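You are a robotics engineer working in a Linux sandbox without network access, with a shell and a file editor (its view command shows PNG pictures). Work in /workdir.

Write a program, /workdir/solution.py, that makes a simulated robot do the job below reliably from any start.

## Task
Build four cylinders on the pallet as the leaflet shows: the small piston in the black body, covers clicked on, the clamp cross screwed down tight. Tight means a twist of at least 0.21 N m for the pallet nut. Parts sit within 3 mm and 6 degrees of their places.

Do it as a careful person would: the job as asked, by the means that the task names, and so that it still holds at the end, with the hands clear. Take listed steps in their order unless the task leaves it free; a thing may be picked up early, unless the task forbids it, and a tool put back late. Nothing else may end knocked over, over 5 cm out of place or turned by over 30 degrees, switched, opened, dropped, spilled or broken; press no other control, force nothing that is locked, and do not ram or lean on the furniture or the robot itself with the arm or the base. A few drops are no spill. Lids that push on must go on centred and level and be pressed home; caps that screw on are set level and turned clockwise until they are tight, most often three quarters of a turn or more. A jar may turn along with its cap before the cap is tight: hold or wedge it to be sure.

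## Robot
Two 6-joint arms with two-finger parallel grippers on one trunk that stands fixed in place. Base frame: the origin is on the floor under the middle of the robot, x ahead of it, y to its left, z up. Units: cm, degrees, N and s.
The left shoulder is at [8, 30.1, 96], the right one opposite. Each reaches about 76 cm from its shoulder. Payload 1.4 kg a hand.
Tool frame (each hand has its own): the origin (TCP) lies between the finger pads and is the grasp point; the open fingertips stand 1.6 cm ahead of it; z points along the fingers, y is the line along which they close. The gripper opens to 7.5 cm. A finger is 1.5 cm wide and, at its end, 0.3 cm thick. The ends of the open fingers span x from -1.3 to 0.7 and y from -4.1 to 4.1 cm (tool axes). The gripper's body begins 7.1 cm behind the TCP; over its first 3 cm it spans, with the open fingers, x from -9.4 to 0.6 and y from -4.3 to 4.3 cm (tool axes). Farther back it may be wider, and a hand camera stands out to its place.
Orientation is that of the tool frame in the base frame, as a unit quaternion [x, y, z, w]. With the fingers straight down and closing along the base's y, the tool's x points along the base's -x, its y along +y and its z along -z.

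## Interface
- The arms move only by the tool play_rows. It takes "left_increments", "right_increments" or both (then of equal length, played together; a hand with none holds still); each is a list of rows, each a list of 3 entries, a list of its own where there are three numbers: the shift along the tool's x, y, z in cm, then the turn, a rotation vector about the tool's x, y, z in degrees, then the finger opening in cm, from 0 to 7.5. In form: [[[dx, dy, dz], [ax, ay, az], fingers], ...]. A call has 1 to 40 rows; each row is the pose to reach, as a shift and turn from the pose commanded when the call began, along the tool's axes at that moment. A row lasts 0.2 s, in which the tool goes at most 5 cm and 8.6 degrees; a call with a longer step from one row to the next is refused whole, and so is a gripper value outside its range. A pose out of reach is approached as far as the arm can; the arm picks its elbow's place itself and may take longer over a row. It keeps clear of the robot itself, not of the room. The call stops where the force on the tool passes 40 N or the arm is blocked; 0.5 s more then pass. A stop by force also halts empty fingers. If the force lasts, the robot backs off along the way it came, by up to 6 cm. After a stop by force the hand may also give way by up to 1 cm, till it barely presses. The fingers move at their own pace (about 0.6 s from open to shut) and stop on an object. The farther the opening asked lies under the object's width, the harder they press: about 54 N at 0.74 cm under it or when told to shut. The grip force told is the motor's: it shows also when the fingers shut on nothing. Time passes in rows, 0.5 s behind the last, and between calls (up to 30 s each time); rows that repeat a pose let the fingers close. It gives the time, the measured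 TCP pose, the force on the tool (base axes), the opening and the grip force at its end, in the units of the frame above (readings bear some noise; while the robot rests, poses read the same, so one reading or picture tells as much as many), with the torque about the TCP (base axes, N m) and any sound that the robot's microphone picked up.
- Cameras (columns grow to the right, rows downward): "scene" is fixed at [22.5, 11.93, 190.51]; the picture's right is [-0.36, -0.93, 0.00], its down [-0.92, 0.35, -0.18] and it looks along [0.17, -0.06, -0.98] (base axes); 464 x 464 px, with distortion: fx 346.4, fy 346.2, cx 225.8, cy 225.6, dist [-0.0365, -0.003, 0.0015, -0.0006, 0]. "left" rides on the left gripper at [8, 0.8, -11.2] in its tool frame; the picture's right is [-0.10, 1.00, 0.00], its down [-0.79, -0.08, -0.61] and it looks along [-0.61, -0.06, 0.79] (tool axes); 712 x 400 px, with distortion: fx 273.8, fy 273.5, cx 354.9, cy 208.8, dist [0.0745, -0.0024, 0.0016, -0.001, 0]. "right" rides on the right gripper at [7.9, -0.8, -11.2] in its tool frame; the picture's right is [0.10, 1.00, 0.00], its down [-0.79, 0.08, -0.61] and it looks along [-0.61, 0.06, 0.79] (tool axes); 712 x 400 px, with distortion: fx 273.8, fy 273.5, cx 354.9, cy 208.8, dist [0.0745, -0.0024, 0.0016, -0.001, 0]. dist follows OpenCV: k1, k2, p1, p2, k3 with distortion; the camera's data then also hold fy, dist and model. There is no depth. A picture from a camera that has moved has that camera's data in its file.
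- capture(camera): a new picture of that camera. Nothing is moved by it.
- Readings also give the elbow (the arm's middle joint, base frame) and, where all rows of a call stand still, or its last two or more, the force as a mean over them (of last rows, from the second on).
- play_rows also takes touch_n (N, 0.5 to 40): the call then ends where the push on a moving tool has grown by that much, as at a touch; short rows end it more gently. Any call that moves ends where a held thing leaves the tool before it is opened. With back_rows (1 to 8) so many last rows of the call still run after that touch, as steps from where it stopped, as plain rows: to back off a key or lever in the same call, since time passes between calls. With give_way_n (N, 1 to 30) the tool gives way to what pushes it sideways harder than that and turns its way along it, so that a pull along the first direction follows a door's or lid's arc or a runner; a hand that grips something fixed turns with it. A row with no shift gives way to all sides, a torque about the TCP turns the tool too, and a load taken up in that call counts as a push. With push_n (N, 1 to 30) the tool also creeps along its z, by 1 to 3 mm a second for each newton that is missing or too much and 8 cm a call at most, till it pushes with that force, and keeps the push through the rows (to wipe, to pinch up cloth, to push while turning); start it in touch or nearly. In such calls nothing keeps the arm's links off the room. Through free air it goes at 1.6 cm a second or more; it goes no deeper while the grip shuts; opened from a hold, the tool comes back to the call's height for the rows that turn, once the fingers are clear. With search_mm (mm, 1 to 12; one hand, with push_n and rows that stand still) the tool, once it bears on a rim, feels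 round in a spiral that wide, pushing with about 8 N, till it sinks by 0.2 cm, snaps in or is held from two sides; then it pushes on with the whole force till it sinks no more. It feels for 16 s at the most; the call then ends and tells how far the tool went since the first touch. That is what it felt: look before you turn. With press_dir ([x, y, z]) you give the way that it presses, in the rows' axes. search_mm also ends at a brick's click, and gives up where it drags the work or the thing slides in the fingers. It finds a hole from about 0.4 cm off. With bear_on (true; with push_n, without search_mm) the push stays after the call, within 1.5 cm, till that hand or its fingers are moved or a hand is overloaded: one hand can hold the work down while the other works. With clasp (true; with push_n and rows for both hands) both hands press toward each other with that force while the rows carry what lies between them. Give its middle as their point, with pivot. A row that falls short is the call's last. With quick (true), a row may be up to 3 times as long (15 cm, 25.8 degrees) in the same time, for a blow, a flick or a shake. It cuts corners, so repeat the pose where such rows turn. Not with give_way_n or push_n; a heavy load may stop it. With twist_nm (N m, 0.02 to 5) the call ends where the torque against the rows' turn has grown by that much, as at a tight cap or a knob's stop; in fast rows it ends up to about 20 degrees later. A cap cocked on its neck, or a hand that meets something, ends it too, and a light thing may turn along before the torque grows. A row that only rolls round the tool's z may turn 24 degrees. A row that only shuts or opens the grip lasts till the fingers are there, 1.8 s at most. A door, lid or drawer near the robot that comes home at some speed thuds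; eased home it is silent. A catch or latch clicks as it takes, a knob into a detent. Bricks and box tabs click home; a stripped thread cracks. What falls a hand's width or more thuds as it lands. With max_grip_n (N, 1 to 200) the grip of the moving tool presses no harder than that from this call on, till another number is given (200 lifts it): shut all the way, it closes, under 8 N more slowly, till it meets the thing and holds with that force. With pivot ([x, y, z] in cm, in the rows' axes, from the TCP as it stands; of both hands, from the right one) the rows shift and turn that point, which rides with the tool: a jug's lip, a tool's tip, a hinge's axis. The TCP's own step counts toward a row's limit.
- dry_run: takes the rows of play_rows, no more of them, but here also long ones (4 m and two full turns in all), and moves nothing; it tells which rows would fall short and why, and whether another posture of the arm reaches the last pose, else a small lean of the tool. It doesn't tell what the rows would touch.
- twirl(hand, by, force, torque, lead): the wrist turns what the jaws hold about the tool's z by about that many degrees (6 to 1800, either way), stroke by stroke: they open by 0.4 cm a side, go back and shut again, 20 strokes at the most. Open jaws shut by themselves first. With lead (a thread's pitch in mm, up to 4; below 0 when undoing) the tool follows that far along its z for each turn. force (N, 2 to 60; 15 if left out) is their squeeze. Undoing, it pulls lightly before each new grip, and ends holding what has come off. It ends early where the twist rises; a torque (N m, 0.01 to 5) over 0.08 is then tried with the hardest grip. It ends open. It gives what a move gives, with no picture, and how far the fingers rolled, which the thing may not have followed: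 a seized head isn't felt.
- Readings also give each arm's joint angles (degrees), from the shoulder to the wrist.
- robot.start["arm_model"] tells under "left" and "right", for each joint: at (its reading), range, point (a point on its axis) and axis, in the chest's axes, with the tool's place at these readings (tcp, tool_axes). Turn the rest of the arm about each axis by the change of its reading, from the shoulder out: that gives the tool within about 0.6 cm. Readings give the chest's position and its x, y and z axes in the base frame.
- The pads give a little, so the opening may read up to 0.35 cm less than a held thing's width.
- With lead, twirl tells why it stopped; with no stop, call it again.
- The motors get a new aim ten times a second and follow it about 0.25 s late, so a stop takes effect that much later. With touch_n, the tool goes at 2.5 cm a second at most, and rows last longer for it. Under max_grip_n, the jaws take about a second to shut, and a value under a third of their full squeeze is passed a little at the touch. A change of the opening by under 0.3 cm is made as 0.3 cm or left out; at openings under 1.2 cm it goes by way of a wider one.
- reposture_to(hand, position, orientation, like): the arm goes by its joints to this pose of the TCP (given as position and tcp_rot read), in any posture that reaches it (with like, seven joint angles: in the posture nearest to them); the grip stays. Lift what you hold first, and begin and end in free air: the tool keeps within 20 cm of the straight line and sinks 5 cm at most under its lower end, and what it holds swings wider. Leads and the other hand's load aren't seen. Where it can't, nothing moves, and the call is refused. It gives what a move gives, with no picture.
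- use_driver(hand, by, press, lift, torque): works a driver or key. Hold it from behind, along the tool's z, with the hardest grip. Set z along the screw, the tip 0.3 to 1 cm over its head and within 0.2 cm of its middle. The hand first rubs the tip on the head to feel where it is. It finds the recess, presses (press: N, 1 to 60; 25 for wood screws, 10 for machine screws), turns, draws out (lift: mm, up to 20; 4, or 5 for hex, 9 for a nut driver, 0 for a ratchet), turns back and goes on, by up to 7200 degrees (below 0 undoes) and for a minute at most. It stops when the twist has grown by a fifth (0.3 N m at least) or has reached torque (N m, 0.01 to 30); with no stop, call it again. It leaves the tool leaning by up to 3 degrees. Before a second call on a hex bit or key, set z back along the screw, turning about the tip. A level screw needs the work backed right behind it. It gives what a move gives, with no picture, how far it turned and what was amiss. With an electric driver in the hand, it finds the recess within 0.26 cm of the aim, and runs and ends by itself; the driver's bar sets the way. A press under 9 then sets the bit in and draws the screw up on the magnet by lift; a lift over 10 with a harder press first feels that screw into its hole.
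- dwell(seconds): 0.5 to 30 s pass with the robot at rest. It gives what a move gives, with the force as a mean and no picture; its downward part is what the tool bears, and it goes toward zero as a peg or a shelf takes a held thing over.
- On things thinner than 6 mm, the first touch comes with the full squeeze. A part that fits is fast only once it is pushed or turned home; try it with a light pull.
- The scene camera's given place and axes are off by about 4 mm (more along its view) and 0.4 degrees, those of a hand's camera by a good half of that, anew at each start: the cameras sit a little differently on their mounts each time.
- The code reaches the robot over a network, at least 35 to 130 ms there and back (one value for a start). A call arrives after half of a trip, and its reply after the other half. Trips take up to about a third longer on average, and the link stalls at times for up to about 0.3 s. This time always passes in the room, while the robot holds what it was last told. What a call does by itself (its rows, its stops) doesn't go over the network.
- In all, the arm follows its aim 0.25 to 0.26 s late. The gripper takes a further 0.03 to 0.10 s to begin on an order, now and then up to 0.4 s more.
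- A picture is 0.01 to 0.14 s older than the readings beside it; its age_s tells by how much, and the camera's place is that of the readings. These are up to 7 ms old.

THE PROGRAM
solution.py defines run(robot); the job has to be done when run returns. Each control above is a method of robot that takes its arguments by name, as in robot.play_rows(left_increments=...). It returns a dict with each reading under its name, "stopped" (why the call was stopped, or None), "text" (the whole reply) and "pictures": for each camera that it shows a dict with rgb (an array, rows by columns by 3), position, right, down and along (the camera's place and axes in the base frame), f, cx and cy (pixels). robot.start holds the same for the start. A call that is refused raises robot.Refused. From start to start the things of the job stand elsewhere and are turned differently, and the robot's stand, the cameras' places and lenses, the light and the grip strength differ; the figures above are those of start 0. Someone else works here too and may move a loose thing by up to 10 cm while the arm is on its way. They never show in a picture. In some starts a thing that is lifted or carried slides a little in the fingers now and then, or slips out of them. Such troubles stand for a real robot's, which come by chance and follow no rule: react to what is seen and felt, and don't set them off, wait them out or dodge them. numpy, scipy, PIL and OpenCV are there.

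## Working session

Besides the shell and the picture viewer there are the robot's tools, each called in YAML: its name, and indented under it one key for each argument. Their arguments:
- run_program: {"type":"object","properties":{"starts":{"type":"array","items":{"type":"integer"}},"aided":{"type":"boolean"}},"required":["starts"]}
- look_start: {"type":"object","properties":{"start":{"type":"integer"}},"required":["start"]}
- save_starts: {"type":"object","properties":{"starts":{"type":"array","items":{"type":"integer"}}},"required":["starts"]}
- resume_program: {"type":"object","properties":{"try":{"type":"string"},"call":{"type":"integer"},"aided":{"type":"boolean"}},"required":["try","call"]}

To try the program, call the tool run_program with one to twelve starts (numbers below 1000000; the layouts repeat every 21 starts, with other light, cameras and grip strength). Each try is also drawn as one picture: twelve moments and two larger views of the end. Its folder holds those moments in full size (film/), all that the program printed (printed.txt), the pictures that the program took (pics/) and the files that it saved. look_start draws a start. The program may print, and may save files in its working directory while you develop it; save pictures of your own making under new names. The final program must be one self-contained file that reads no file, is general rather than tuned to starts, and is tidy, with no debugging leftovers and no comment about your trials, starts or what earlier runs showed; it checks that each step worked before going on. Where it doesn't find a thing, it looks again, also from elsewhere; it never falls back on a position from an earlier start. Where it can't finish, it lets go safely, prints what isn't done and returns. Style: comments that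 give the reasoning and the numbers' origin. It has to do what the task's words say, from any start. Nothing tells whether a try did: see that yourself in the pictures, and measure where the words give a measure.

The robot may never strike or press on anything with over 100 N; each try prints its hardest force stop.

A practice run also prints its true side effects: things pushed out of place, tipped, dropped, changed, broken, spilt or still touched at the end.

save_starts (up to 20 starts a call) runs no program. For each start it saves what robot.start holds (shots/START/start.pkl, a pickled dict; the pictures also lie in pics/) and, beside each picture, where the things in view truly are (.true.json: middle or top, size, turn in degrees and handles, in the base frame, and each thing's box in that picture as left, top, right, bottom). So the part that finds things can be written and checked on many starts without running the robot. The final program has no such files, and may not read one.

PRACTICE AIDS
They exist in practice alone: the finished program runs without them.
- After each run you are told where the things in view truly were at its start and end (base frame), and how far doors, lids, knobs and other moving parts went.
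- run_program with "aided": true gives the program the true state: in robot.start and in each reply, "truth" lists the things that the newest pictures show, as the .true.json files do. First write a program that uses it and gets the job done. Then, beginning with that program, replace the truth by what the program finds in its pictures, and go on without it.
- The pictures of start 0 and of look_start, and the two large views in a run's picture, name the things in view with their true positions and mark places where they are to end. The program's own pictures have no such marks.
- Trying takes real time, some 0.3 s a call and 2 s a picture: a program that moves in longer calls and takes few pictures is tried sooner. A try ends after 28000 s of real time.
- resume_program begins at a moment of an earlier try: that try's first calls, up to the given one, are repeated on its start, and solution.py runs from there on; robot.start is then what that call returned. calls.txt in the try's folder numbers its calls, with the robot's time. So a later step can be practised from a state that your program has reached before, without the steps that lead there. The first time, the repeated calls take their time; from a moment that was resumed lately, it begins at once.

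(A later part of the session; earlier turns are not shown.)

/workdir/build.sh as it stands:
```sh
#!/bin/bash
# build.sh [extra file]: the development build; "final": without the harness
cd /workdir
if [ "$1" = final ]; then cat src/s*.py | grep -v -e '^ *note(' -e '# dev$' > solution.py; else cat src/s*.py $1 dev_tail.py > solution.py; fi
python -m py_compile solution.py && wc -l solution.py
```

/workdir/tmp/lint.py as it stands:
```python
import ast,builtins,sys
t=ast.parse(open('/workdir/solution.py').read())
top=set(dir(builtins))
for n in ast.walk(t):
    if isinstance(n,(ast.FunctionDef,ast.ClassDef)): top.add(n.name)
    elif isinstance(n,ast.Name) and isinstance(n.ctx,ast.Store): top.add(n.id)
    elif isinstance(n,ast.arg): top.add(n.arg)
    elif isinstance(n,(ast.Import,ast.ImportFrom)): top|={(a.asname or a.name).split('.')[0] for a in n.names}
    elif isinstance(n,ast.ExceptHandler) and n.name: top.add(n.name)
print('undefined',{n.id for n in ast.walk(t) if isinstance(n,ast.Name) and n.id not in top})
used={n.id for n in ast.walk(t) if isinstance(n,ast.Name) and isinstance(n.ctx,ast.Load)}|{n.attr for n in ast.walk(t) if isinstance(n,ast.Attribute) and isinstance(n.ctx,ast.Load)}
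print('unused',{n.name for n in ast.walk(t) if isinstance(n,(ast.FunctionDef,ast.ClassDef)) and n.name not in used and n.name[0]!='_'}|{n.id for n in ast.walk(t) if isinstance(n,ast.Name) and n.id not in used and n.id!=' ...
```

```bash
cd /workdir && cat src/s75_plan.py
```

```text
# ---------------------------------------------------------------- planning the grips
# Straight down, the arms reach only 49 cm, so most grips are tilted.  A part stays upright only if it is put down
# with the tilt that it was taken with.  Where no tilt suits both ends, it is put down in between and taken anew.

TILTS = np.r_[np.arange(0.0, 50, 5), np.arange(50, 69, 2)]
YAWS = np.arange(-180.0, 180, 5)
GRIP_AXES = np.array([[orient(yaw, tilt) for yaw in YAWS] for tilt in TILTS])
# To stand a fallen part up, the fingers may point back as well; beyond 50 degrees the gripper's body meets the bench.
SWINGS = np.arange(-50.0, 66, 5)
SWING_AXES = np.array([[orient(yaw, tilt) for yaw in YAWS] for tilt in SWINGS])
# One more putting down and taking up costs as much as a grip with no room to spare.
HOP_COST = 6.0
# How much wider than a part the fingers stand when they come down on it, let it go, and swing back round the nut.
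TAKE_GAP, LEAVE_GAP, SWING_GAP = 1.8, 1.0, 2.2
# A part comes to rest this far over its seat before it is lined up.
HOVER = 1.9


def tip_pose(place, axes, over=FINGER_CORNER):
    """The tool's poses, for the given axes, that have the lowest finger corner as high as place and a point over it."""
    out = np.zeros(axes.shape[:-2] + (4, 4))
    out[..., :3, :3], out[..., 3, 3] = axes, 1
    out[..., :2, 3] = place[:2] - (axes @ over)[..., :2]
    out[..., 2, 3] = place[2] - (axes @ FINGER_CORNER)[..., 2]
    return out


class Grip:
    """How a part lies between the fingers.  What is too far away for a firm grip is pinched at a steeper tilt, as much
    higher up as the camera needs to clear the bench.  The straight arm (51.5 cm) may then fall short by what the
    fingertips still catch, and by the 0.4 cm to which its reach is known.
    Friction lets it come no nearer its aim than 0.25 cm."""

    def __init__(self, kind, far=False):
        self.height, self.point = kind.finger_heights[0], PAD + UP * 0.35 * far
        self.lift = (kind.finger_heights[1] - self.height) * far
        self.opening = kind.width + TAKE_GAP
        self.stretch, self.slack = (52.45 + 0.15 * kind.width, 0.25) if far else (50.7, 0.1)

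    def pose(self, at, axes):
        """The tool's poses that hold a part at this pose; the axes are those for a part that stands upright."""
        poses = tip_pose(UP * self.height, axes, self.point)
        poses[..., 2, 3] += np.clip(HOUSING_ROOM + 0.02 - poses[..., 2, :] @ np.r_[HOUSING[0], 1], 0, self.lift)
        return pose(at[:3, 3], leaning(at)) @ poses


class Pinch:
    """A grip from above on a round part that lies anyhow.  The fingertips go no more than depth under its axis."""

    def __init__(self, kind, gap, depth, lower):
        self.kind, self.opening, self.depth, self.slack = kind, kind.width + gap, depth, 0.1
        self.height = min(np.mean(kind.finger_heights) - 0.35, 3.0) - lower
        self.waist = UP * (self.height + 0.7)

    @staticmethod
    def over(place, floor, axes):
        """The tool's poses that have the pads' middle at the place, or as near to it as the floor allows."""
        out = tip_pose(place, axes, PAD)
        tips = np.minimum(axes @ FINGER_CORNER, axes @ FAR_CORNER)[..., 2]
        out[..., 2, 3] = np.maximum(place[2] - (axes @ PAD)[..., 2], floor + 0.15 - tips)
        return out

    def pose(self, at, axes):
        """The same for a part at this pose, with the axes turned so that the fingers close square to it."""
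        y = unit(axes[..., 1] - (axes[..., 1] @ at[:3, 2])[..., None] * at[:3, 2])
        x = unit(np.cross(y, axes[..., 2]))
        place = carry(at, self.waist)
        floor = max(self.kind.lowest(at), TABLE_Z, place[2] - self.depth - 0.15)
        return self.over(place, floor, np.stack([x, y, np.cross(x, y)], -1))


class Grab:
    """The last resort for a fallen part that lies where the fingers can't close square to it.  They come down wide open
    and close on its middle; it turns between them till it is held."""

    def __init__(self, kind):
        self.kind, self.height, self.slack = kind, kind.height / 2 - 0.7, 0.15
        self.opening = min(np.hypot(kind.height, 2 * kind.radius) + TAKE_GAP, 7.5)

    def pose(self, at, axes):
        return Pinch.over(carry(at, UP * self.kind.height / 2), max(self.kind.lowest(at), TABLE_Z), axes)


class Hop:
    """One carrying of a part: the arm, its grip, the tool's axes at the start, and the part's pose at the end."""

    def __init__(self, cost, thing, arm, grip, axes, goal, last):
        self.cost, self.thing, self.arm, self.grip = cost, thing, arm, grip
        self.axes, self.goal, self.last = axes, goal, last


def cheapest(hops):
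    return min((hop for hop in hops if hop and np.isfinite(hop.cost)), key=lambda hop: hop.cost, default=None)


def pose_costs(arm, poses, room, opening, rise, askew=0.0, stretch_liked=48.0, stretch_most=50.7):
    """What the poses for all tilts and yaws cost at one place, from which the hand also has to rise; infinite where
    they can't be taken.  The yaw liked best is askew from the arm's own bearing."""
    stretch, spare = arm.strain(poses)
    above = arm.strain(poses + pose(UP * rise) - np.eye(4))[0]
    can = (stretch < stretch_most) & (above < stretch_most + 0.5) & (spare > 4)
    gap = np.zeros(can.shape)
    gap[can] = room.clearance(poses[can], hand_points(opening))
    out = poses[0, :, :3, 3].mean(0) - root_of(arm.side)
    off = wrap(YAWS - np.degrees(np.arctan2(out[1], out[0])) - askew)
    tilt = np.degrees(np.arctan2(-poses[..., 2, 0], -poses[..., 2, 2]))
    cost = (((tilt - 22) / 25) ** 2 + (off / 70) ** 2 + (np.maximum(stretch - stretch_liked, 0) / 2) ** 2
            + (np.maximum(1.5 - gap, 0) / 0.5) ** 2 + (np.maximum(14 - spare, 0) / 10) ** 2)
    return np.where(can & (gap > 0.3), cost, np.inf)


def join(take, leave):
    """For each turn of the part (in steps of YAWS from 0): the best pair of grips' cost, tilt and first yaw."""
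    count = len(YAWS)
    later = (np.arange(count)[:, None] + np.arange(count)) % count
    both = (take[:, None, :] + leave[:, later]).transpose(1, 0, 2).reshape(count, -1)
    return both.min(1), *np.unravel_index(both.argmin(1), take.shape)


def free_turns(kind, needed):
    """For each turn as in join: nothing where it is the needed one, and else an infinite cost."""
    if not kind.period:
        return np.zeros(len(YAWS))
    return np.where(abs(wrap(YAWS + 180 - needed, kind.period)) <= 2.5, 0, np.inf)


class Planner:
    def __init__(self, world, arms):
        self.world, self.arms = world, arms

    def room(self, without=(), axis=None):
        """The room between the standing things.  What stands on the given axis belongs between the fingers."""
        columns = np.concatenate([columns_of(t) for t in self.world.standing() if t not in without])
        return Room(columns if axis is None else columns[norm(columns[:, :2] - axis[:2], axis=1) > 0.4])

    def room_round(self, thing, without=()):
        """The room for the hand that takes the thing."""
        own = columns_of(thing)
        own = own[np.resize(norm(thing.kind.columns[:, :2], axis=1) > 0.4, len(own))]
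        others = [columns_of(t) for t in self.world.standing() if t is not thing and t not in without]
        return Room(np.concatenate([own] + others))

    def final_room(self):
        """The room beside the finished work."""
        base = self.world.all_of(BASE)[0]
        stacks = carry(base.at, [(x, y, 6.8) for (x, y), _ in NESTS])
        pallet = Thing(PALLET, moved(base.at, UP * BASE_TOP), None)
        return Room(np.r_[columns_of(base), columns_of(pallet), np.c_[stacks, [2.0] * 4]])

    def costs(self, kind, at, room, gap=TAKE_GAP, rise=4.5, askew=0, far=False):
        """For each arm, what its grips on a part at this pose cost.
        Glare can hide a part from one side, so the yaws with which a hand has come there in vain cost more."""
        grip = Grip(kind, far)
        poses = grip.pose(at, GRIP_AXES)
        again = sum(np.maximum(1.5 - abs(wrap(YAWS - yaw)) / 25, 0)
                    for other, place, yaw in self.world.in_vain if other is kind and norm(place - at[:2, 3]) < 2)
        return {arm: pose_costs(arm, poses, room, kind.width + gap, rise, askew, stretch_most=grip.stretch) + again
                for arm in self.arms}

    def least_cost(self, kind, at, room, far=False):
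        return min(costs.min() for costs in self.costs(kind, at, room, far=far).values())

    def spots(self, thing, room, liked, apart=5.0, count=6):
        """A few free places on the bench near the liked one, each with the cost of the turns (as in join): infinite
        where the thing doesn't fit."""
        world, kind = self.world, thing.kind
        # What the thing covers now is bench too.
        covered = [norm(world.cells - c[:2], axis=-1) < c[3] + 2.0 for c in columns_of(thing)]
        bare = cv2.morphologyEx((world.bare | np.any(covered, 0)).astype(np.uint8), cv2.MORPH_CLOSE, np.ones((3, 3)))
        inside = cv2.distanceTransform(np.pad(bare, 1), cv2.DIST_L2, 5)[1:-1, 1:-1]
        places = world.cells[world.safe & (inside > (6.5 if kind is PALLET else kind.radius + 1.5))]
        points = load_points(kind, np.eye(4)) * [1, 1, 0, 0] + [0, 0, 0.05, 0]
        yaws = yaw_of(thing.at) + YAWS + 180 if kind.period else np.zeros(1)
        places = places[np.argsort(norm(places - liked, axis=1))]
        found = []
        while len(places) and len(found) < count:
            poses = np.array([upright(*places[0], TABLE_Z, yaw) for yaw in yaws])
            cells = np.rint(np.array([carry(at, points[:, :3])[:, :2] for at in poses]) - world.cells[0, 0]).astype(int)
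            cells = cells.clip(0, np.array(bare.shape) - 1)
            # That leaves room for the open fingers, and for the centimetre by which a long move may miss.
            fits = room.clearance(poses, points) > 2.2
            fits &= bare[cells[..., 0], cells[..., 1]].all(1)
            if fits.any():
                found.append((pose(poses[0, :3, 3]), np.where(np.broadcast_to(fits, YAWS.shape), 0, np.inf)))
            places = places[norm(places - places[0], axis=1) > (apart if fits.any() else 1.5)]
        return found

    def hop(self, thing, takes, leaves, rest, goal, last=False, far=False):
        """The cheapest hop to the goal's place, where rest is the cost from each turn on."""
        hops, grip = [], Grip(thing.kind, far)
        for arm in self.arms:
            cost, tilt, yaw = join(takes[arm], leaves[arm])
            k = (cost + rest).argmin()
            end = upright(*goal[:3, 3], yaw_of(leaning(thing.at).T @ thing.at[:3, :3]) + YAWS[k] + 180)
            hops.append(Hop((cost + rest)[k], thing, arm, grip, GRIP_AXES[tilt[k], yaw[k]], end, last))
        return cheapest(hops)

    def plan(self, thing, goal, rise, relay, askew):
        """The first hop of the cheapest way to bring the thing to its goal pose, or None."""
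        kind, count = thing.kind, len(YAWS)
        right_turn = free_turns(kind, yaw_of(goal) - yaw_of(thing.at))
        takes = self.costs(kind, thing.at, self.room_round(thing), askew=askew)
        leaves = self.costs(kind, goal, self.room([thing], goal[:3, 3]), LEAVE_GAP, rise, askew)
        hops = [self.hop(thing, takes, leaves, right_turn, goal, True)]
        if relay and not (hops[0] and hops[0].cost < HOP_COST + 2):
            room = self.room([thing])
            # The nearer the middle between the arms, the more grips there are; the pallet mostly needs room to turn.
            spots = self.spots(thing, room, [44.0, 30.0] if kind is PALLET else [38.0, np.clip(thing.at[1, 3], -8, 8)])
            grips = [self.costs(kind, at, room, askew=askew) for at, _ in spots]
            later = (np.arange(count)[:, None] + np.arange(count)) % count

            def onward(a, b, rest):
                """The cost from each turn at a, by one more hop to b, where rest is the cost from each turn on."""
                return HOP_COST + (np.min([join(a[arm], b[arm])[0] for arm in self.arms], 0) + rest[later]).min(1)

            rests = [fits + onward(a, leaves, right_turn) for a, (_, fits) in zip(grips, spots)]
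            for _ in range(2 if kind.period else 1):
                rests = [fits + np.min([rest] + [onward(a, b, r) for b, r in zip(grips, rests)], 0)
                         for a, (_, fits), rest in zip(grips, spots, rests)]
            hops += [self.hop(thing, takes, grip, rest, at) for (at, _), grip, rest in zip(spots, grips, rests)]
        return cheapest(hops)

    def straighten(self, thing, goal):
        """The hop that sets a leaning part upright where it is, without turning it, or None."""
        leaves = self.costs(thing.kind, goal, self.room([thing], goal[:3, 3]), LEAVE_GAP)
        takes = self.costs(thing.kind, thing.at, self.room_round(thing))
        return self.hop(thing, takes, leaves, np.where(YAWS == -180, 0, np.inf), goal, True)

    def aside(self, thing, keep_off=None):
        """A hop, by whatever grip, to a place on the bench from which the thing can be taken at any time, or None.
        With keep_off, that place is out of the way of a hand that takes this other thing."""
        kind, here, room, final = thing.kind, self.room_round(thing), self.room([thing]), self.final_room()
        root = min((root_of(arm.side)[:2] for arm in self.arms), key=lambda root: norm(thing.at[:2, 3] - root))
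        out = thing.at[:2, 3] - root
        spots = [(at, fits + self.least_cost(kind, at, final))
                 for at, fits in self.spots(thing, room, root + unit(out) * min(norm(out), 54), 4.0, 16)
                 if norm((at - thing.at)[:2, 3]) > 3 and (not keep_off or norm((at - keep_off.at)[:2, 3]) > 20)]
        for far in (False, True):
            takes = self.costs(kind, thing.at, here, far=far)
            if any(np.isfinite(costs).any() for costs in takes.values()):
                hop = cheapest(self.hop(thing, takes, self.costs(kind, at, room, far=far), rest, at, far=far)
                               for at, rest in spots)
                if hop:
                    return hop
        return None

    def make_way(self, thing):
        """A hop that brings the thing nearer, or else one that takes a loose part out of the way to it."""
        hop = self.aside(thing)
        near = sorted((t for t in self.world.standing() if not t.placed and 0 < norm((t.at - thing.at)[:2, 3]) < 20),
                      key=lambda t: -norm((t.at - thing.at)[:2, 3]))
        for far in () if hop else (False, True):
            def reached(without):
                return np.isfinite(self.least_cost(thing.kind, thing.at, self.room_round(thing, without), far))

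            if reached(near):
                for other in list(near):
                    near = near if not reached(set(near) - {other}) else [t for t in near if t is not other]
                return cheapest(self.aside(other, thing) for other in near)
        return hop

    def stand_up(self, thing):
        """A hop toward standing a fallen round part up.  Where it lies close by something, the fingers open less, go
        less deep, or take a piston's rod nearer the head."""
        lowers = (0, 1.0, 1.8) if thing.kind in PISTONS else (0,)
        hops = (cheapest(self.turn_over(thing, Pinch(thing.kind, gap, depth, lower)) for lower in lowers)
                for gap, depth in ((TAKE_GAP, 2.0), (TAKE_GAP / 3, 2.0), (TAKE_GAP / 3, 0.3)))
        return next(filter(None, hops), None)

    def turn_over(self, thing, grip):
        """The hop that swings the hand about the line on which its fingers close, till the part stands.  Where no swing
        is long enough, the part is laid on its side nearer the robot, for the next one."""
        kind, axis = thing.kind, thing.at[:3, 2]
        here, room, opening = self.room_round(thing), self.room([thing]), grip.opening
        poses = grip.pose(thing.at, SWING_AXES)
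        # The fingers have to close across the part's axis, and not on a wider piece of it.
        shut = hand_points(kind.width + 0.3) * [1, 1, 1, 0] + [0, 0, 0, 1]
        x, y, z, _ = np.einsum("tyij,pj->ityp", inv(thing.at) @ poses, shut)
        met = np.any([(np.hypot(x, y) < r + 0.1) & (-0.2 < z) & (z < top + 0.2) for _, _, r, top in kind.columns],
                     (0, -1))
        square = (abs(SWING_AXES[..., 1] @ axis) < 0.045) & ~met
        # The lean that is left, for each first tilt, first yaw and last tilt.
        ahead = np.degrees(np.arctan2(np.c_[np.cos(np.radians(YAWS)), np.sin(np.radians(YAWS))] @ axis[:2], axis[2]))
        left = abs(wrap(ahead[:, None] + SWINGS[:, None, None] - SWINGS))
        on_side = pose(axes=turn([0, 95, 0]))
        endings = ((grip.waist[2], np.where(left <= kind.rights, 8 * (left / kind.rights) ** 2, np.inf)),
                   (-kind.lowest(on_side @ pose(-grip.waist)), np.where(abs(left - 95) <= 8, 5 * HOP_COST, np.inf)))
        hops = []
        for arm in self.arms:
            takes = np.where(square, pose_costs(arm, poses, here, opening, 4.5), np.inf)
            for spot, _ in self.spots(thing, room, [37.0, 22.0 * arm.side], 7.0, 4) if np.isfinite(takes).any() else ():
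                for height, rest in endings:
                    ends = Pinch.over(spot[:3, 3] + UP * height, TABLE_Z, SWING_AXES)
                    leaves = pose_costs(arm, ends, room, opening, 4.5)
                    cost = takes[..., None] + leaves.min(1) + rest
                    tilt, yaw, last = np.unravel_index(cost.argmin(), cost.shape)
                    end = ends[last, leaves[last].argmin()]
                    goal = end @ inv(poses[tilt, yaw]) @ thing.at
                    low = min(kind.lowest(goal), carry(end, [FINGER_CORNER, FAR_CORNER])[:, 2].min() - 0.1)
                    goal = moved(goal, UP * (TABLE_Z - low))
                    hops.append(Hop(cost.min(), thing, arm, grip, SWING_AXES[tilt, yaw], goal, False))
        return cheapest(hops)

    def fetch(self, thing):
        """The hop that grabs a fallen part and lays it down as it is, nearer the arm and in the open, or None."""
        grip, here, room, hops = Grab(thing.kind), self.room_round(thing), self.room([thing]), []
        poses = grip.pose(thing.at, GRIP_AXES)
        # It turns about its middle as the hand turns, and comes down to the bench from whatever it lay on.
        middle = pose((*carry(thing.at, UP * thing.kind.height / 2)[:2], max(thing.kind.lowest(thing.at), TABLE_Z)))
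        for arm in self.arms:
            takes = pose_costs(arm, poses, here, grip.opening, 4.5)
            spots = self.spots(thing, room, [52.0, 25.0 * arm.side], 5.0, 8) if np.isfinite(takes).any() else ()
            for spot, _ in spots:
                leaves = pose_costs(arm, spot @ inv(middle) @ poses, room, grip.opening, 4.5)
                cost, tilt, yaw = join(takes, leaves)
                k = cost.argmin()
                goal = spot @ upright(0, 0, 0, YAWS[k] + 180) @ inv(middle) @ thing.at
                far = max(norm(spot[:2, 3] - root_of(arm.side)[:2]) - 48, 0)
                hops.append(Hop(cost[k] + far, thing, arm, grip, GRIP_AXES[tilt[k], yaw[k]], goal, False))
        return cheapest(hops)

    def press_posture(self, place, opening, liked):
        """The arm and the tool's axes for pressing down at a place, or None.  The soft wrist gives way least where it
        stands over the fingertips, as it does at a tilt of 12 degrees."""
        poses, room = tip_pose(place, GRIP_AXES), self.room(axis=place)
        costs = np.array([pose_costs(arm, poses, room, opening, HOVER) + (arm is not liked) for arm in self.arms])
        costs += ((TILTS[:, None] - 12) / 8) ** 2
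        # An arm's errors are mostly found with its elbow bent, and may promise more reach than its links have.
        costs += [12 * np.maximum(joints_for(arm.side, poses)[1] - 50.7, 0) for arm in self.arms]
        which, tilt, yaw = np.unravel_index(costs.argmin(), costs.shape)
        return (self.arms[which], GRIP_AXES[tilt, yaw]) if np.isfinite(costs.min()) else None

    def view_posture(self, place, askew, liked):
        """The arm and the tool's pose that have a place 7 cm ahead of the open fingertips, or None."""
        poses, room = tip_pose(place + UP * 6.5, GRIP_AXES, UP * 8.5), self.room()
        costs = np.array([pose_costs(arm, poses, room, 7.5, 0, askew) + 2 * (arm is not liked) for arm in self.arms])
        which, tilt, yaw = np.unravel_index(costs.argmin(), costs.shape)
        return (self.arms[which], poses[tilt, yaw]) if np.isfinite(costs.min()) else None

    def strokes(self, place):
        """The arm, the tilt and the last and first yaw of the strokes that turn the nut: up to 120 degrees long, and
        well short of the arm's full stretch, where a small turn of the hand makes the elbow swing."""
        poses, room, options = Grip(NUT).pose(pose(place), GRIP_AXES), self.room(axis=place), []
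        for arm in self.arms:
            costs = pose_costs(arm, poses, room, NUT.width + SWING_GAP, 3.0, 0, 46.5)
            for count in (25, 21, 17, 13, 9, 5):
                worst = np.lib.stride_tricks.sliding_window_view(costs, count, axis=1).max(-1)
                row, column = np.unravel_index(worst.argmin(), worst.shape)
                options.append((worst.min() + 50 / count, arm, TILTS[row], YAWS[column], YAWS[column + count - 1]))
        cost, *best = min(options, key=lambda option: option[0])
        if not np.isfinite(cost):
            raise Hopeless("there is no room to turn the nut")
        return best
```

```bash
cd /workdir && cat src/s80_job.py
```

```text
# ---------------------------------------------------------------- the job

# How far a part that was just let go may be from where it should be: cm and degrees.
UNSEATED = np.array([0.05, 0.05, 0.3, 1.5, 1.5, 0.3])
# How well three views tell the pose of a part that doesn't stand upright.
LYING = (0.15, 0.15, 0.15, 3, 3, 3)
# The twist (N m) to read beyond the idle one.  The task asks for 0.21; the joints' friction may feign 0.1 more.
TIGHT = 0.36


class Seat:
    """Where a part belongs: over a point of another thing.  Heights are those of its underside in that thing's frame:
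    at home, where it first meets something on the way down, and where the fingers let it go.  From up to slack above
    that, it falls or is pressed the rest of the way."""

    def __init__(self, kind, parent, spot, home, entry, release=None, slack=0.3):
        self.kind, self.parent, self.spot, self.slack = kind, parent, spot, slack
        self.home, self.entry, self.release = home, entry, home if release is None else release
        self.thing = None

    def at(self, height):
        return self.parent.at @ pose((*self.spot, height))

    def landings(self):
        """The poses in which a part may end that falls straight onto the seat."""
        poses = [self.at(height) for height in {self.home, (self.home + self.release) / 2, self.release}]
        # A piston's head may jam in the bore, at 12 degrees if small and up to 22 if large, or lodge aslant in its
        # mouth.  Each way has the height about which it leans, the lean, and the place of its foot from there.
        ways = ((0.9, 12, (0, 0, -0.36)), (1.05, 22, (0, 0, -0.36)), (2.1, 45, (-0.4, 0, -0.2)))
        for height, lean, foot in ways if self.kind in PISTONS else ():
            poses += [self.at(height) @ pose(axes=turn(UP * yaw) @ turn([0, lean, 0])) @ pose(foot)
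                      for yaw in range(0, 360, 24)]
        return poses

    def holds(self, at):
        """Whether a part at this pose has found the way in, so that it needs only to be helped home."""
        askew = abs(wrap(yaw_of(at) - yaw_of(self.parent.at), self.kind.period)) if self.kind.period else 0
        return (norm((at - self.at(0))[:2, 3]) < 0.4 and at[2, 3] < self.at(self.entry)[2, 3] + 0.2 and askew < 5
                and lean_of(at) < (30 if self.kind in PISTONS else 20))

    def fits(self, at):
        """Whether a part at this pose is home.
        The task allows 0.3 cm and 6 degrees; a picture tells them to 0.1 cm and a degree."""
        off = (at - self.at(self.home))[:3, 3]
        return norm(off[:2]) < 0.25 and off[2] < 0.2 and lean_of(at) < 4


class Job:
    # Where each hand looks from: the bearing (outward) and distance from its arm's root, the height, the yaw off that
    # bearing and the tilt.  The first views show the base plate, and the postures differ enough to tell the errors.
    OUTLOOKS = ((-25, 47, 92, -25, 15), (-38, 41, 95, 0, 5), (-48, 32, 95, 25, -8), (-12, 27, 95, 0, -12),
                (22, 33, 95, 10, 0), (3, 45, 95, 0, 12))
    PARK = (25, 30, 97, 0, 0)

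    def __init__(self, robot):
        self.world = World()
        self.arms = [Arm(robot, self.world, name) for name in ("left", "right")]
        self.planner = Planner(self.world, self.arms)
        self.parked, self.helped, self.twist = set(), [], 0.0
        self.to_do = ["the pallet on the pins", "the bodies in their rings", "the pistons", "the springs",
                      "the covers clicked on", "the clamp cross", "the nut screwed tight"]

    @staticmethod
    def outlook(arm, bearing, distance, height, yaw, tilt):
        place = root_of(arm.side) * [1, 1, 0] + turn(UP * arm.side * bearing)[:, 0] * distance + UP * height
        return pose(place, orient(arm.side * (bearing + yaw), tilt))

    def park(self, arm):
        if arm not in self.parked:
            arm.travel(self.outlook(arm, *self.PARK), self.planner.room())
            self.parked.add(arm)

    def travel(self, arm, goal, opening=None):
        """Only one arm works at a time; the other waits at its own side."""
        self.park(self.arms[arm is self.arms[0]])
        self.parked.discard(arm)
        arm.travel(goal, self.planner.room(), opening)

    def working(self):
        return min(self.arms, key=lambda arm: arm in self.parked)

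    def survey(self):
        """Finds each camera's place on its hand, the base plate, the arms' errors and the parts."""
        world = self.world
        # The hands start high above the bench, but one may be in the other's way.
        for arm in self.arms:
            arm.play(line(arm.aim, self.outlook(arm, *self.PARK), 4.6))
        for askew in (0, -12, 12):
            shots = [(arm.eye, *shot) for arm in self.arms for shot in self.sweep(arm, askew)]
            # All else is measured against the base plate, so a picture that shows it comes first.
            for k, shot in enumerate(shots):
                for base in world.discover(world.open_view(*shot), [BASE])[:1]:
                    base.placed, votes = True, 0
                    for view in (world.open_view(*shot) for shot in shots[k:] + shots[:k]):
                        world.learn(view)
                        # Only its pins tell its ends apart.
                        if base in view.poses and view.shows(base):
                            votes += world.votes(view, base, PIN_PAIR, 180, [BARE_PLATE])
                        world.discover(view, KINDS[1:])
                    base.at = base.at @ upright(0, 0, 0, 0 if votes > 0 else 180)
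                    world.mark_safe()
                    note("counts", [(k.name, len(self.world.all_of(k))) for k in KINDS if len(self.world.all_of(k)) != k.count])
                    return
        raise Hopeless("the base plate isn't to be seen")

    def sweep(self, arm, askew):
        """One hand's round of pictures, each with its reading.  They also tell where its camera sits."""
        shots = []
        for bearing, *rest in self.OUTLOOKS:
            rows = line(arm.aim, self.outlook(arm, bearing + askew, *rest), 4.6)
            arm.play(rows + rows[-1:])
            shots.append(arm.picture())
        arm.play(line(arm.aim, self.outlook(arm, *self.PARK), 4.6))
        self.parked.add(arm)
        arm.eye.mount = fit_mount([Picture(data) for data, _ in shots], arm.eye.given_mount, arm.width)
        note("mount", step_of(arm.eye.given_mount @ inv(arm.eye.mount)))
        return shots

    def look(self, arm, scatter=None):
        """A picture from where the hand is.  What isn't where it was, or is still missing, is looked for in it."""
        view = arm.look(scatter)
        kinds = [kind for kind in KINDS
                 if sum(not t.misses for t in self.world.all_of(kind)) < kind.count and kind not in self.world.dropped]
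        if kinds:
            self.world.discover(view, kinds)
        return view

    def look_at(self, place, yaw=0, scatter=None):
        """A picture of a place on the bench, taken from 15 cm before it by the nearer arm."""
        arm = min(self.arms, key=lambda arm: norm((place[:2] - root_of(arm.side)[:2])) - 6 * (arm not in self.parked))
        out = place[:2] - root_of(arm.side)[:2]
        bearing = np.degrees(np.arctan2(out[1], out[0]))
        distance = np.clip(norm(out) - 8, 26, 58)
        # The camera, 8 cm behind and 11 cm above the tool, looks 38 degrees farther ahead than the fingers point.
        sight = np.degrees(np.arctan2(norm(out) - distance + 8, 25))
        tilt = np.clip(sight - 30 + np.clip(distance - 42, 0, 20), -15, 30)
        at = self.outlook(arm, arm.side * bearing, distance, 89, 0, tilt)
        spin = upright(*place[:2], 0, yaw) @ inv(upright(*place[:2], 0))
        self.travel(arm, arm.within_reach(spin @ at), 7.5)
        return self.look(arm, scatter)

    def peer(self, place, yaw):
        """A picture of a place from 21 cm, where there is room for that."""
        posture = self.planner.view_posture(place, yaw, self.working())
        if not posture:
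            return self.look_at(place, yaw)
        self.travel(*posture, 7.5)
        return self.look(posture[0])

    def free(self, kind):
        return [t for t in self.world.all_of(kind) if not (t.placed or t.misses)]

    def outposts(self, kind, count):
        """Places and yaws to look for a part from: round where the last ones have gone, then all over the bench."""
        near = [place + by for place in self.world.gone.get(kind, [])[-count:]
                for by in ((0, 0), (-7, 7), (-7, -7), (8, 0))]
        bench = [np.array([x, y], float) for y in (52, 32, 12, -8, -28, -48) for x in (30, 48, 66)]
        return [(place, yaw) for places in (near, bench) for yaw in (0, 35, -35) for place in places]

    def spot_fallen(self, view, kind, place, checked, seats=()):
        """The part that this view shows lying about, or None.
        One outline suits many poses, so three more views decide."""
        world = self.world
        first = world.loose_search(view, kind)
        for _ in range(3):
            at = world.discover_fallen([first], kind, place, 18, seats, checked=checked)
            if at is None:
                return None
            note("FALLEN?", kind.name, at[:3, 3], "lean %.0f" % lean_of(at))
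            spot = carry(at, UP * kind.height / 2)
            look = self.look_at if kind.period else self.peer
            searches = [world.loose_search(look(spot, yaw), kind) for yaw in (40, 0, -40)]
            at = world.discover_fallen(searches, kind, spot[:2], 5, seats, [at])
            if len(self.free(kind)) + world.placed(kind) >= kind.count:
                return None
            if at is not None:
                note("FALLEN", kind.name, at[:3, 3], "lean %.0f" % lean_of(at))
                thing = world.add(kind, at)
                if kind.fallen(at):
                    world.lay(thing, at, LYING)
                else:
                    world.put(thing, pose((*at[:2, 3], TABLE_Z), at[:3, :3]), 0.2)
                return thing
            checked.append(spot[:2])
        return None

    def trace(self, seat=None):
        """Looks where the parts that have just fallen are.  Returns the one that has fallen into the seat, or None."""
        world, lucky = self.world, None
        while world.dropped:
            kind, checked = world.dropped[-1], []
            seats = seat.landings() if seat and seat.kind is kind else []
            found = (self.spot_fallen(self.look_at(place, yaw), kind, place, checked, seats)
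                     for place, yaw in self.outposts(kind, 1))
            thing = next(filter(None, found), None)
            if thing and seats and seat.holds(thing.at):
                world.put(thing, thing.at, 0.1)
                thing.placed, lucky = True, thing
            world.dropped.pop()
        return lucky

    def find(self, kind):
        """Looks for a free part, standing or fallen."""
        for thing in [t for t in self.world.all_of(kind) if t.misses]:
            self.world.gone.setdefault(kind, []).append(thing.at[:2, 3])
        checked = []
        for place, yaw in self.outposts(kind, 2):
            view = self.look_at(place, yaw)
            if self.free(kind) or self.spot_fallen(view, kind, place, checked) or self.free(kind):
                return
        raise Hopeless(f"no {kind.name} is to be found within reach")

    def make_way(self, things, most):
        """The cheapest hop that makes one of these parts easier to take, or None.
        Each gets so many such hops at most."""
        hops = {self.planner.make_way(thing): thing for thing in things if self.helped.count(thing) < most}
        hop = cheapest(hops)
        if hop:
            self.helped.append(hops[hop])
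        return hop

    def choose(self, seat, askew):
        """The first hop for the free part of the right kind that is easiest to bring.  A fallen one comes first, since
        it may lie in the way."""
        kind, planner = seat.kind, self.planner
        if not self.free(kind):
            self.find(kind)
        goal, rise = seat.at(seat.release), seat.entry - seat.release + HOVER
        for fallen in (True, False):
            things = [thing for thing in self.free(kind) if kind.fallen(thing.at) == fallen]
            steady = [thing for thing in things if lean_of(thing.at) < 35]
            round_ones = things if fallen and not kind.period else []
            hop = cheapest(planner.plan(thing, goal, rise, False, askew) for thing in steady)
            if not (hop and hop.cost < HOP_COST + 2):
                hop = (cheapest(planner.plan(thing, goal, rise, True, askew) for thing in steady)
                       or cheapest(planner.stand_up(thing) for thing in round_ones)
                       or self.make_way(steady, 4) or cheapest(planner.fetch(thing) for thing in round_ones))
            if hop:
                return hop
        # A fallen one may lie otherwise than it seemed to, or be something that looks alike: it is looked for anew.
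        doubtful = [thing for thing in self.free(kind) if kind.fallen(thing.at)]
        for thing in doubtful:
            self.world.in_vain.append((kind, thing.at[:2, 3], 0.0))
            self.world.drop(thing)
        raise (Trouble if doubtful else Hopeless)(f"no {kind.name} is within reach")

    def take(self, hop):
        """Closes the fingers on the part.
        Returns False where it or its neighbours weren't where they had been seen."""
        thing, arm, kind, eye = hop.thing, hop.arm, hop.thing.kind, hop.arm.eye
        note("HOP", thing.kind.name, thing.at[:2, 3], arm.name, "cost %.1f" % hop.cost, "tilt %.0f" % (180 - lean_of(hop.axes)), "yaw %.0f" % (yaw_of(hop.axes) % 360 - 180), type(hop.grip).__name__, "lean %.0f to %.0f" % (lean_of(thing.at), lean_of(hop.goal)), hop.goal[:3, 3], hop.last)
        planned = thing.at

        def grip():
            return arm.within_reach(hop.grip.pose(thing.at, hop.axes), 51.55)

        def as_planned(view):
            gap = self.planner.room_round(thing).clearance(grip(), hand_points(arm.width))
            note("gap", gap, "miss", (arm.tool() - grip())[:3, 3])
            return (view.shows(thing) and thing in self.world.things and thing.kind is kind and gap > 0.1
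                    and norm((thing.at - planned)[:2, 3]) < 1.5 and norm(turn_of(inv(planned) @ thing.at)) < 20)

        def lies_otherwise(view):
            across, along = coils(view.picture, inv(view.camera()) @ thing.at, view.hand())
            note("coils", across / along)
            return across < 1.1 * along

        self.world.stir(thing, 0.1)
        above = max(4.5, kind.height - hop.grip.height + 1.5)
        self.travel(arm, arm.within_reach(moved(grip(), UP * above)), hop.grip.opening)
        if not as_planned(self.look(arm)):
            return False
        if arm.go(moved(grip(), UP * 0.5), 1.2):
            raise Trouble(f"the hand met something over the {kind.name}")
        arm.settle(grip(), 0.8 * hop.grip.slack, 0.8 * hop.grip.slack)
< truncated lines 276-417 >
...od, or None.  Unless it leans, it has slid home by itself."""
        top = seat.at(seat.home + 0.7 * piston.kind.height)[:3, 3]
        searches = [self.world.loose_search(self.peer(top, yaw), piston.kind, [piston]) for yaw in (40, 0, -40)]
        best = max((landed(searches, piston.kind, at) for at in seat.landings()), key=LooseFit.merit)
        note("STANCE", best.share, best.count, best.count and lean_of(best.at))
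        if best.share < least_share(piston.kind):
            return None
        return best.at if lean_of(best.at) > 6 else seat.at(seat.home)

    def straighten(self, piston, seat):
        """Sets a piston upright that has jammed in its bore; pulled out, it could lift the body.
        Returns False if it can't."""
        hop = self.planner.straighten(piston, seat.at(seat.home + 0.15))
        if not (hop and self.take(hop)):
            return False
        try:
            hop.arm.go(hop.goal @ inv(hop.arm.eye.hold), 0.3, learn=0)
            self.lower(hop.arm, lambda up: moved(hop.goal @ inv(hop.arm.eye.hold), UP * up), 0, 0.3)
        finally:
            self.let_go(hop.arm)
        self.world.put(piston, seat.at(seat.home), 0.1)
        hop.arm.rise(3.5)
        return True

    def seated(self, thing, seat, snaps):
        """Looks whether the part that was let go sits at home, and helps it there while it doesn't."""
        kind = thing.kind
        for attempt in range(4):
            at = self.seen_at(thing, seat)
            if at is None:
                note("NOT SEEN", kind.name)
                self.world.drop(thing)
                return False
            home = seat.at(seat.home)[2, 3]
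            note("stands", kind.name, (at - seat.at(seat.home))[:3, 3], "lean %.1f" % lean_of(at))
            clicked = kind is not COVER or self.snaps() > snaps or attempt and at[2, 3] < home + 0.1
            if clicked and seat.fits(at):
                thing.at[2, 3] = home
                return True
            if kind is NUT:
                raise Trouble(f"the nut sticks {at[2, 3] - home:.1f} cm above the clamp cross")
            if attempt == 3 or not seat.holds(at):
                break
            if kind in PISTONS:
                self.world.lay(thing, at, LYING)
                if self.straighten(thing, seat):
                    continue
                # It may not stand as it seemed to.  No other one must come before it has been looked for anew.
                self.world.drop(thing)
                return False
            thing.at[2, 3] = max(at[2, 3], home)
            # Covers snap at 15 to 25 N; whatever else hangs needs only a nudge.
            if not self.press(thing, (12, 16, 20, 24, 28) if kind is COVER else (4 + 3 * attempt,)):
                break
            if self.snaps() > snaps:
                thing.at[2, 3] = home
        self.world.lay(thing, at)
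        thing.placed = False
        return False

    def start_thread(self, arm):
        """Turns the nut up to 60 degrees in the grip that brought it, so that it can be let go."""
        nut, hold = arm.tool() @ arm.eye.hold, arm.eye.hold
        arcs = [nut @ upright(0, 0, -0.15, -by) @ inv(hold) for by in np.arange(7.5, 61, 7.5)]
        stretch, spare = arm.strain(np.array(arcs))
        count = max(1, np.cumprod((stretch < 50.5) & (spare > 3)).sum())
        arm.play([arm.trimmed(arm.errors.read(arm.within_reach(at))) for at in arcs[:count]], twist_nm=0.15)

    def screw_down(self, nut, seat):
        """Turns the nut clockwise about the post, stroke by stroke, till it is tight."""
        arm, tilt, end, start = self.planner.strokes(seat.at(seat.home)[:3, 3])

        def yaw_now():
            return wrap(yaw_of(arm.tool()) + 180)

        def at(yaw, up=0.0):
            return Grip(NUT).pose(pose((*seat.at(0)[:2, 3], nut.at[2, 3] + up)), orient(yaw, tilt))

        def arc(yaws, up=0.0):
            return [arm.trimmed(arm.errors.read(at(yaw, up))) for yaw in yaws]

        def steps(to, step):
            return np.linspace(yaw_now(), to, int(abs(to - yaw_now()) / step) + 2)[1:]

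        def twist():
            """The mean of the last two readings, since each bears the joints' friction."""
            return np.mean(([0, 0] + twists)[-2:])

        note("strokes", arm.name, tilt, start, end)
        self.travel(arm, arm.within_reach(at(start, 3.0)), NUT.width + SWING_GAP)
        self.look(arm, {nut: UNSEATED})
        arm.go(at(start, 0.4), 0.8)
        idle, twists, turned = [], [], 0.0
        # The thread is 0.75 cm long at a pitch of 0.125 cm: six turns.
        while turned < 9 * 360:
            view = self.look(arm, {nut: UNSEATED})
            nut.at[2, 3] = view.poses.get(nut, nut.at)[2, 3]
            note("STROKE", "turned %.0f" % turned, "height %.2f" % (nut.at - seat.parent.at)[2, 3], idle[-1:])
            arm.settle(at(start), 0.12, 0.2, 3)
            arm.grip(0)
            if not -0.5 < arm.width - NUT.width < 0.2:
                self.world.drop(nut)
                raise Trouble("the fingers missed the nut")
            # The twist grows by 0.017 N m a degree once the nut bears, so the last bit is felt in small steps.
            if twists or arm.play(arc(steps(end, 7.5), -0.15), twist_nm=0.15):
                for _ in range(40):
                    if yaw_now() < end + 3 or twist() > TIGHT:
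                        break
                    arm.play(arc([yaw_now() - 4 - 6 * max(twists[-1:] + [0])]))
                    twists.append(arm.torque[2] - np.median(idle or [0.05]))
                    note("twist", yaw_now(), twists[-1])
            else:
                idle.append(arm.torque[2])
            stroke, self.twist = start - yaw_now(), twist()
            if twists:
                arm.play([arm.reading])
                twists = twists if twists[-1] > 0.1 else []
            arm.grip(NUT.width + SWING_GAP)
            turned += stroke
            nut.at[2, 3] = max(nut.at[2, 3] - 0.125 * stroke / 360, seat.at(seat.home)[2, 3])
            if self.twist > TIGHT:
                arm.rise(3.5)
                return
            arm.play(arc(np.r_[steps(start - 6, 8.0), start - 2, start, start]))
        raise Trouble("the nut doesn't get tight")

    def deliver(self, hop, seat):
        """Carries the part in the fingers to its seat and lets it go there."""
        thing, arm = hop.thing, hop.arm
        try:
            self.insert(arm, seat, yaw_of(hop.goal))
            if thing.kind is NUT:
                self.start_thread(arm)
        except Dropped:
            # If it was already on its way into the seat, it has most likely fallen in.
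            off = (arm.tool() @ arm.eye.hold - seat.at(seat.entry))[:3, 3]
            if norm(off[:2]) > 0.3 or off[2] > 0:
                raise
        self.let_go(arm)
        thing.placed = True
        self.world.stir(seat.parent, 0.03)
        # The post centres the nut and its thread holds it up, wherever the hand was read while it turned.
        if thing.kind is NUT:
            thing.at[:3, 3] = seat.at(seat.release)[:3, 3]
        elif thing.kind is not COVER:
            thing.at[2, 3] = seat.at(seat.home)[2, 3]
        arm.rise(3.5)

    def put_down(self, arm, at):
        """Leaves the part in the fingers at this pose.  One that leans will settle, and has to be looked for again."""
        thing = arm.eye.load

        def aim(above):
            # At a steep tilt, making up for a part that hangs askew would bring the camera down on the bench.
            clear = carry(at @ inv(arm.eye.hold), HOUSING)[:, 2].min() > TABLE_Z + 0.15
            return arm.within_reach(moved(at @ inv(arm.eye.hold if clear else arm.eye.first), UP * above), 51.55)

        self.travel(arm, arm.within_reach(aim(HOVER)))
        self.look(arm)
        arm.go(aim(1.0), 0.5)
        arm.go(aim(0.4), 0.5, 0.7)
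        if not self.lower(arm, aim, 0, 0.4):
            raise Trouble(f"something is under the {thing.kind.name}")
        self.let_go(arm)
        thing.at[2, 3] = at[2, 3]
        if thing.kind.fallen(at):
            self.world.drop(thing)
        arm.rise(3.5)
        self.look(arm)

    def recover(self, arm, origin):
        """Gets the hand empty after a trouble: a part that it still holds goes back where it came from."""
        eye = arm.eye
        for _ in range(3):
            thing = eye.load
            try:
                if thing and arm.width < 0.4:
                    note("DROPPED", thing.kind.name, (arm.tool() @ eye.hold)[:3, 3])
                    thing.at, eye.load = arm.tool() @ eye.hold, None
                    self.world.drop(thing)
                elif thing and arm.width < eye.girth - 0.6:
                    note("THREAD", arm.width)
                    eye.girth = arm.width
                    if thing.kind is PALLET:
                        # It has slid so far that the fingers have caught its post by the thin end.
                        slide = SHOULDER + 0.7 - carry(inv(eye.hold), PAD)[2]
                        eye.first = eye.taken = eye.hold = eye.hold @ pose(-UP * slide)
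                if eye.load:
                    arm.rise(3.0)
                    self.look(arm)
                    self.put_down(arm, origin)
                return
            except Trouble:
                note("RECOVER", __import__("sys").exception())
                continue
        if eye.load:
            # As a last resort it is set down on whatever is under it.
            thing = eye.load
            arm.go(moved(arm.tool(), UP * (TABLE_Z - thing.kind.lowest(arm.tool() @ eye.hold))), 0.5, touch_n=6)
            self.let_go(arm)
            self.world.drop(thing)

    def carry_out(self, hop, seat=None):
        """One hop.  Whatever goes wrong in it, the hand is empty afterwards."""
        self.world.in_vain.append((hop.thing.kind, hop.thing.at[:2, 3].copy(), yaw_of(hop.axes) + 180))
        try:
            if self.take(hop):
                self.world.in_vain.pop()
                hop.arm.go(moved(hop.arm.tool(), UP * 1.2), 0.6, learn=0)
                self.look(hop.arm)
                self.deliver(hop, seat) if hop.last else self.put_down(hop.arm, hop.goal)
        except Trouble:
            self.recover(self.working(), hop.thing.at)
            raise

    def bring(self, seat):
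        """Brings a part to its seat.  After a failure, grips from another side are liked best."""
        thing, failures, snaps = None, 0, self.snaps()
        for _ in range(24):
            try:
                thing = self.trace(seat) or thing
                if not (thing in self.world.things and thing.placed):
                    hop = self.choose(seat, (0, 30, -30)[failures % 3])
                    thing = hop.thing
                    self.carry_out(hop, seat)
                if thing.placed and seat.kind is NUT:
                    self.screw_down(thing, seat)
                if thing.placed and self.seated(thing, seat, snaps):
                    seat.thing = thing
                    return
            except Trouble as trouble:
                note("FAILURE", trouble)
                failures += 1
                if failures == 8 or isinstance(trouble, Hopeless):
                    raise
                self.draw_back()
        raise Trouble(f"the {seat.kind.name} doesn't stay in its place")

    def draw_back(self):
        """Opens the empty hand a little and lifts it off whatever it has met."""
        arm = self.working()
        if arm not in self.parked and arm.tool()[2, 3] < TABLE_Z + 12:
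            arm.grip(arm.width + 0.6)
            arm.rise(3.0)

    def draw_in(self):
        """Brings those parts nearer that the growing work could put out of reach."""
        for _ in range(8):
            try:
                self.trace()
                room = self.planner.final_room()
                needed = [t for kind in KINDS[2:] if self.world.placed(kind) < kind.count for t in self.free(kind)]
                hop = self.make_way([t for t in needed if not t.kind.fallen(t.at)
                                     and self.planner.least_cost(t.kind, t.at, room) > HOP_COST], 2)
                if not hop:
                    return
                self.carry_out(hop)
            except Trouble:
                note("FAILURE", __import__("sys").exception())
                self.draw_back()

    def fill(self, seats):
        """The far seats come first, so that the hand needn't reach over what it has just placed."""
        self.draw_in()
        for seat in sorted(seats, key=lambda seat: -seat.at(0)[0, 3]):
            self.bring(seat)
        del self.to_do[0]
        return [seat.thing for seat in seats]

    def build(self):
        """The leaflet's steps, in its order."""
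        middle, rod_top = (0, 0), BORE_FLOOR + LARGE_PISTON.height
        # The heights of entry are those of the pins' tips, the rings' rims and the chamfer in the bore.
        [pallet] = self.fill([Seat(PALLET, self.world.all_of(BASE)[0], middle, BASE_TOP, 2.51)])
        bodies = self.fill([Seat(BODIES[stuff], pallet, spot, DECK, 1.56) for spot, stuff in NESTS])
        self.fill([Seat(SMALL_PISTON if body.kind is BODIES[BLACK] else LARGE_PISTON, body, middle, BORE_FLOOR, 2.8,
                        slack=0.8) for body in bodies])
        # Fingertips that open in the bore wedge there and lift the body, and the soft arm may sag by 0.5 cm.  So a
        # spring is let go over the rim, with at least half its length on the rod, and drops down that.
        self.fill([Seat(SPRING, body, middle, BORE_FLOOR + HEAD_TOP, rod_top, BODY_TOP + 0.4, 0.6) for body in bodies])
        # A cover is let go with its plug 0.15 cm in the body, and pressed home from above.
        self.fill([Seat(COVER, body, middle, BODY_TOP - PLUG, rod_top, BODY_TOP - 0.15) for body in bodies])
        # The cross comes down to the covers.  The nut meets its thread at 7.8 cm, and bears on the hub at 7.12.
        self.fill([Seat(CROSS, pallet, middle, 4.9, POST_TOP)])
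        self.fill([Seat(NUT, pallet, middle, 7.12, POST_TOP, 7.8, 0.2)])

    def retire(self):
        """Takes the hands away from the work, empty, whatever has happened before."""
        for arm in sorted(self.arms, key=lambda arm: arm in self.parked):
            try:
                if arm.eye.load:
                    self.recover(arm, arm.eye.load.at)
                self.draw_back()
                self.park(arm)
            except Trouble as trouble:
                print(f"The {arm.name} hand isn't back at its side, since {trouble}.")


def run(robot):
    job = Job(robot)
    try:
        job.survey()
        job.build()
        print(f"The four cylinders are built: {job.snaps()} clicks were heard, and the nut took {job.twist:.2f} N m.")
    except Exception as trouble:
        print(f"Stopped, since {trouble}.  Not done: {', '.join(job.to_do)}.")
        note("TROUBLE", trouble, "" if isinstance(trouble, Trouble) else __import__("traceback").format_exc())
    job.retire()
```

```bash
cd /workdir && cat tmp/q5.py; cat tmp/f3.py; ls runs/; ls runs/039* | head; ./build.sh final; python tmp/lint.py; awk 'length>120{print FILENAME": "FNR": "length}' solution.py
```

```text
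import sys,time; sys.path.insert(0,'/workdir/tmp')
from f3 import *
G,job,w,view=world('038_start2174','302',lambda *a:None)
K=G['LARGE_PISTON']
w.things=[t for t in w.things if t.placed or t.kind is not K]
t=w.add(K,np.eye(4))
def lie(x,y,yaw):
    at=G['pose']((x,y,74),G['turn']([0,0,yaw])@G['turn']([0,101,0]))
    at[2,3]+=74-K.lowest(at); return at
for (x,y) in eval(sys.argv[1]):
    out=''; t0=time.time()
    for yaw in range(0,360,40):
        t.at=lie(x,y,yaw); hop=job.planner.fetch(t); print(yaw,hop and (hop.arm.name,round(hop.cost,1),round(180-G["lean_of"](hop.axes)),hop.goal[:3,3],round(G["lean_of"](hop.goal)))) if yaw%120==0 else 0
        out+=(hop.arm.name[0].upper() if abs(getattr(hop.grip,'skew',0))>1 else hop.arm.name[0]) if hop else '.'
    print((x,y),out,'%.0fs'%(time.time()-t0),flush=True)
import sys; sys.path.insert(0,'/workdir/tmp')
from fake import *
def world(ref,state,note=print):
    G=src({'note':note})
    start=Replay('/workdir/runs/'+ref).start
    r=Fake(G,start,[]); job=G['Job'](r); w=job.world
    S=pickle.load(open(f'/workdir/runs/{ref}/state/{state}.pkl','rb')); w.doubt,w.bare,w.safe=S['doubt'],S['bare'],S['safe']
    KN={k.name:k for k in G['KINDS']}
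    for d in S['things']:
        t=G['Thing'](KN[d['kind']],d['at'],d['slot']); vars(t).update({**d,'kind':t.kind}); w.things.append(t)
    for a,d in zip(job.arms,S['arms']):
        a.aim,a.opening,a.eye.mount,a.eye.given_mount,a.eye.gain,a.errors.values,a.errors.posture=[d[k] for k in 'aim opening mount given gain values posture'.split()]
    def view(run,n,opening=7.5,scatter=None):
        h,d=next((h,d) for h,d in pictures(run) if d['file'].split('/')[-1].startswith('%03d_'%n))
        arm=job.arms[h=='right']; arm.eye.opening=opening
        v=w.open_view(arm.eye,loaded(d),r.reading(h,d)); w.learn(v,scatter); return v
    return G,job,w,view
002_start11
004_start17
005_start17
006_start0
006_start3
006_start5
006_start9
007_start1
007_start2
007_start4
007_start6
008_start1
008_start17
008_start2
008_start8
009_start17
010_start17
011_start17
012_start0
012_start1
012_start2
012_start3
012_start4
012_start6
012_start7
012_start8
013_start1
013_start2
013_start3
013_start6
014_start1
014_start10
014_start11
014_start12
014_start13
014_start14
014_start15
014_start2
014_start6
014_start7
014_start8
014_start9
015_start5
016_start26
016_start28
016_start30
016_start31
016_start34
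016_start35
016_start36
016_start37
016_start38
016_start39
016_start40
016_start41
017_start13
017_start28
017_start31
017_start34
018_start1
018_start31
019_start31
019_start42
019_start43
019_start44
019_start45
019_start46
020_start47
020_start48
020_start49
020_start50
020_start51
020_start52
020_start53
020_start54
020_start55
020_start56
020_start57
020_start58
021_start51
022_start59
022_start60
022_start61
022_start62
022_start63
022_start64
022_start65
022_start66
022_start67
023_start68
023_start69
023_start70
023_start71
023_start72
023_start73
023_start74
023_start75
023_start76
023_start77
023_start78
023_start79
024_start110
024_start26
024_start47
024_start5
024_start68
024_start89
025_start74
026_start73
027_start131
027_start80
027_start81
027_start82
027_start83
027_start84
027_start85
027_start86
027_start87
027_start88
027_start90
027_start91
028_start2100
028_start2101
028_start2102
028_start2103
028_start2104
028_start2105
028_start2106
028_start2107
028_start2108
028_start2109
028_start2110
028_start2111
029_start2101
029_start2104
030_start211
030_start214
030_start216
030_start222
030_start223
030_start224
030_start225
030_start226
030_start227
030_start228
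030_start229
030_start230
031_start2112
031_start2113
031_start2114
031_start2115
031_start2116
031_start2117
031_start2118
031_start2119
031_start2120
031_start2121
031_start2122
031_start2123
032_start2124
032_start2125
032_start2126
032_start2127
032_start2128
032_start2129
032_start2130
032_start2131
032_start2132
033_start2118
033_start2128
034_start2145
034_start2146
034_start2147
034_start2148
034_start2149
034_start2150
034_start2151
034_start2152
034_start2153
034_start2154
034_start2155
034_start2156
035_start2145
036_start2157
036_start2158
036_start2159
036_start2160
036_start2161
036_start2162
036_start2163
036_start2164
036_start2165
036_start2166
036_start2167
036_start2168
037_start2133
037_start2134
037_start2135
037_start2136
037_start2137
037_start2138
037_start2139
037_start2140
037_start2141
037_start2142
037_start2143
037_start2144
038_start2169
038_start2170
038_start2171
038_start2172
038_start2173
038_start2174
038_start2175
038_start2176
038_start2177
038_start2178
038_start2179
038_start2186
039_start2174
040_start2173
sol012.py
sol014.py
sol016.py
sol017.py
sol019.py
sol020.py
sol021.py
sol022.py
sol023.py
sol024.py
sol025.py
sol026.py
sol027.py
sol028.py
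sol029.py
sol030.py
sol031.py
sol033.py
sol034.py
sol035.py
sol036.py
sol037.py
sol038.py
calls.txt
film
film.png
log.txt
look
pics
printed.txt
rec.pkl
solution.py
state
2846 solution.py
undefined set()
unused {'run'}
solution.py: 980: 121
```

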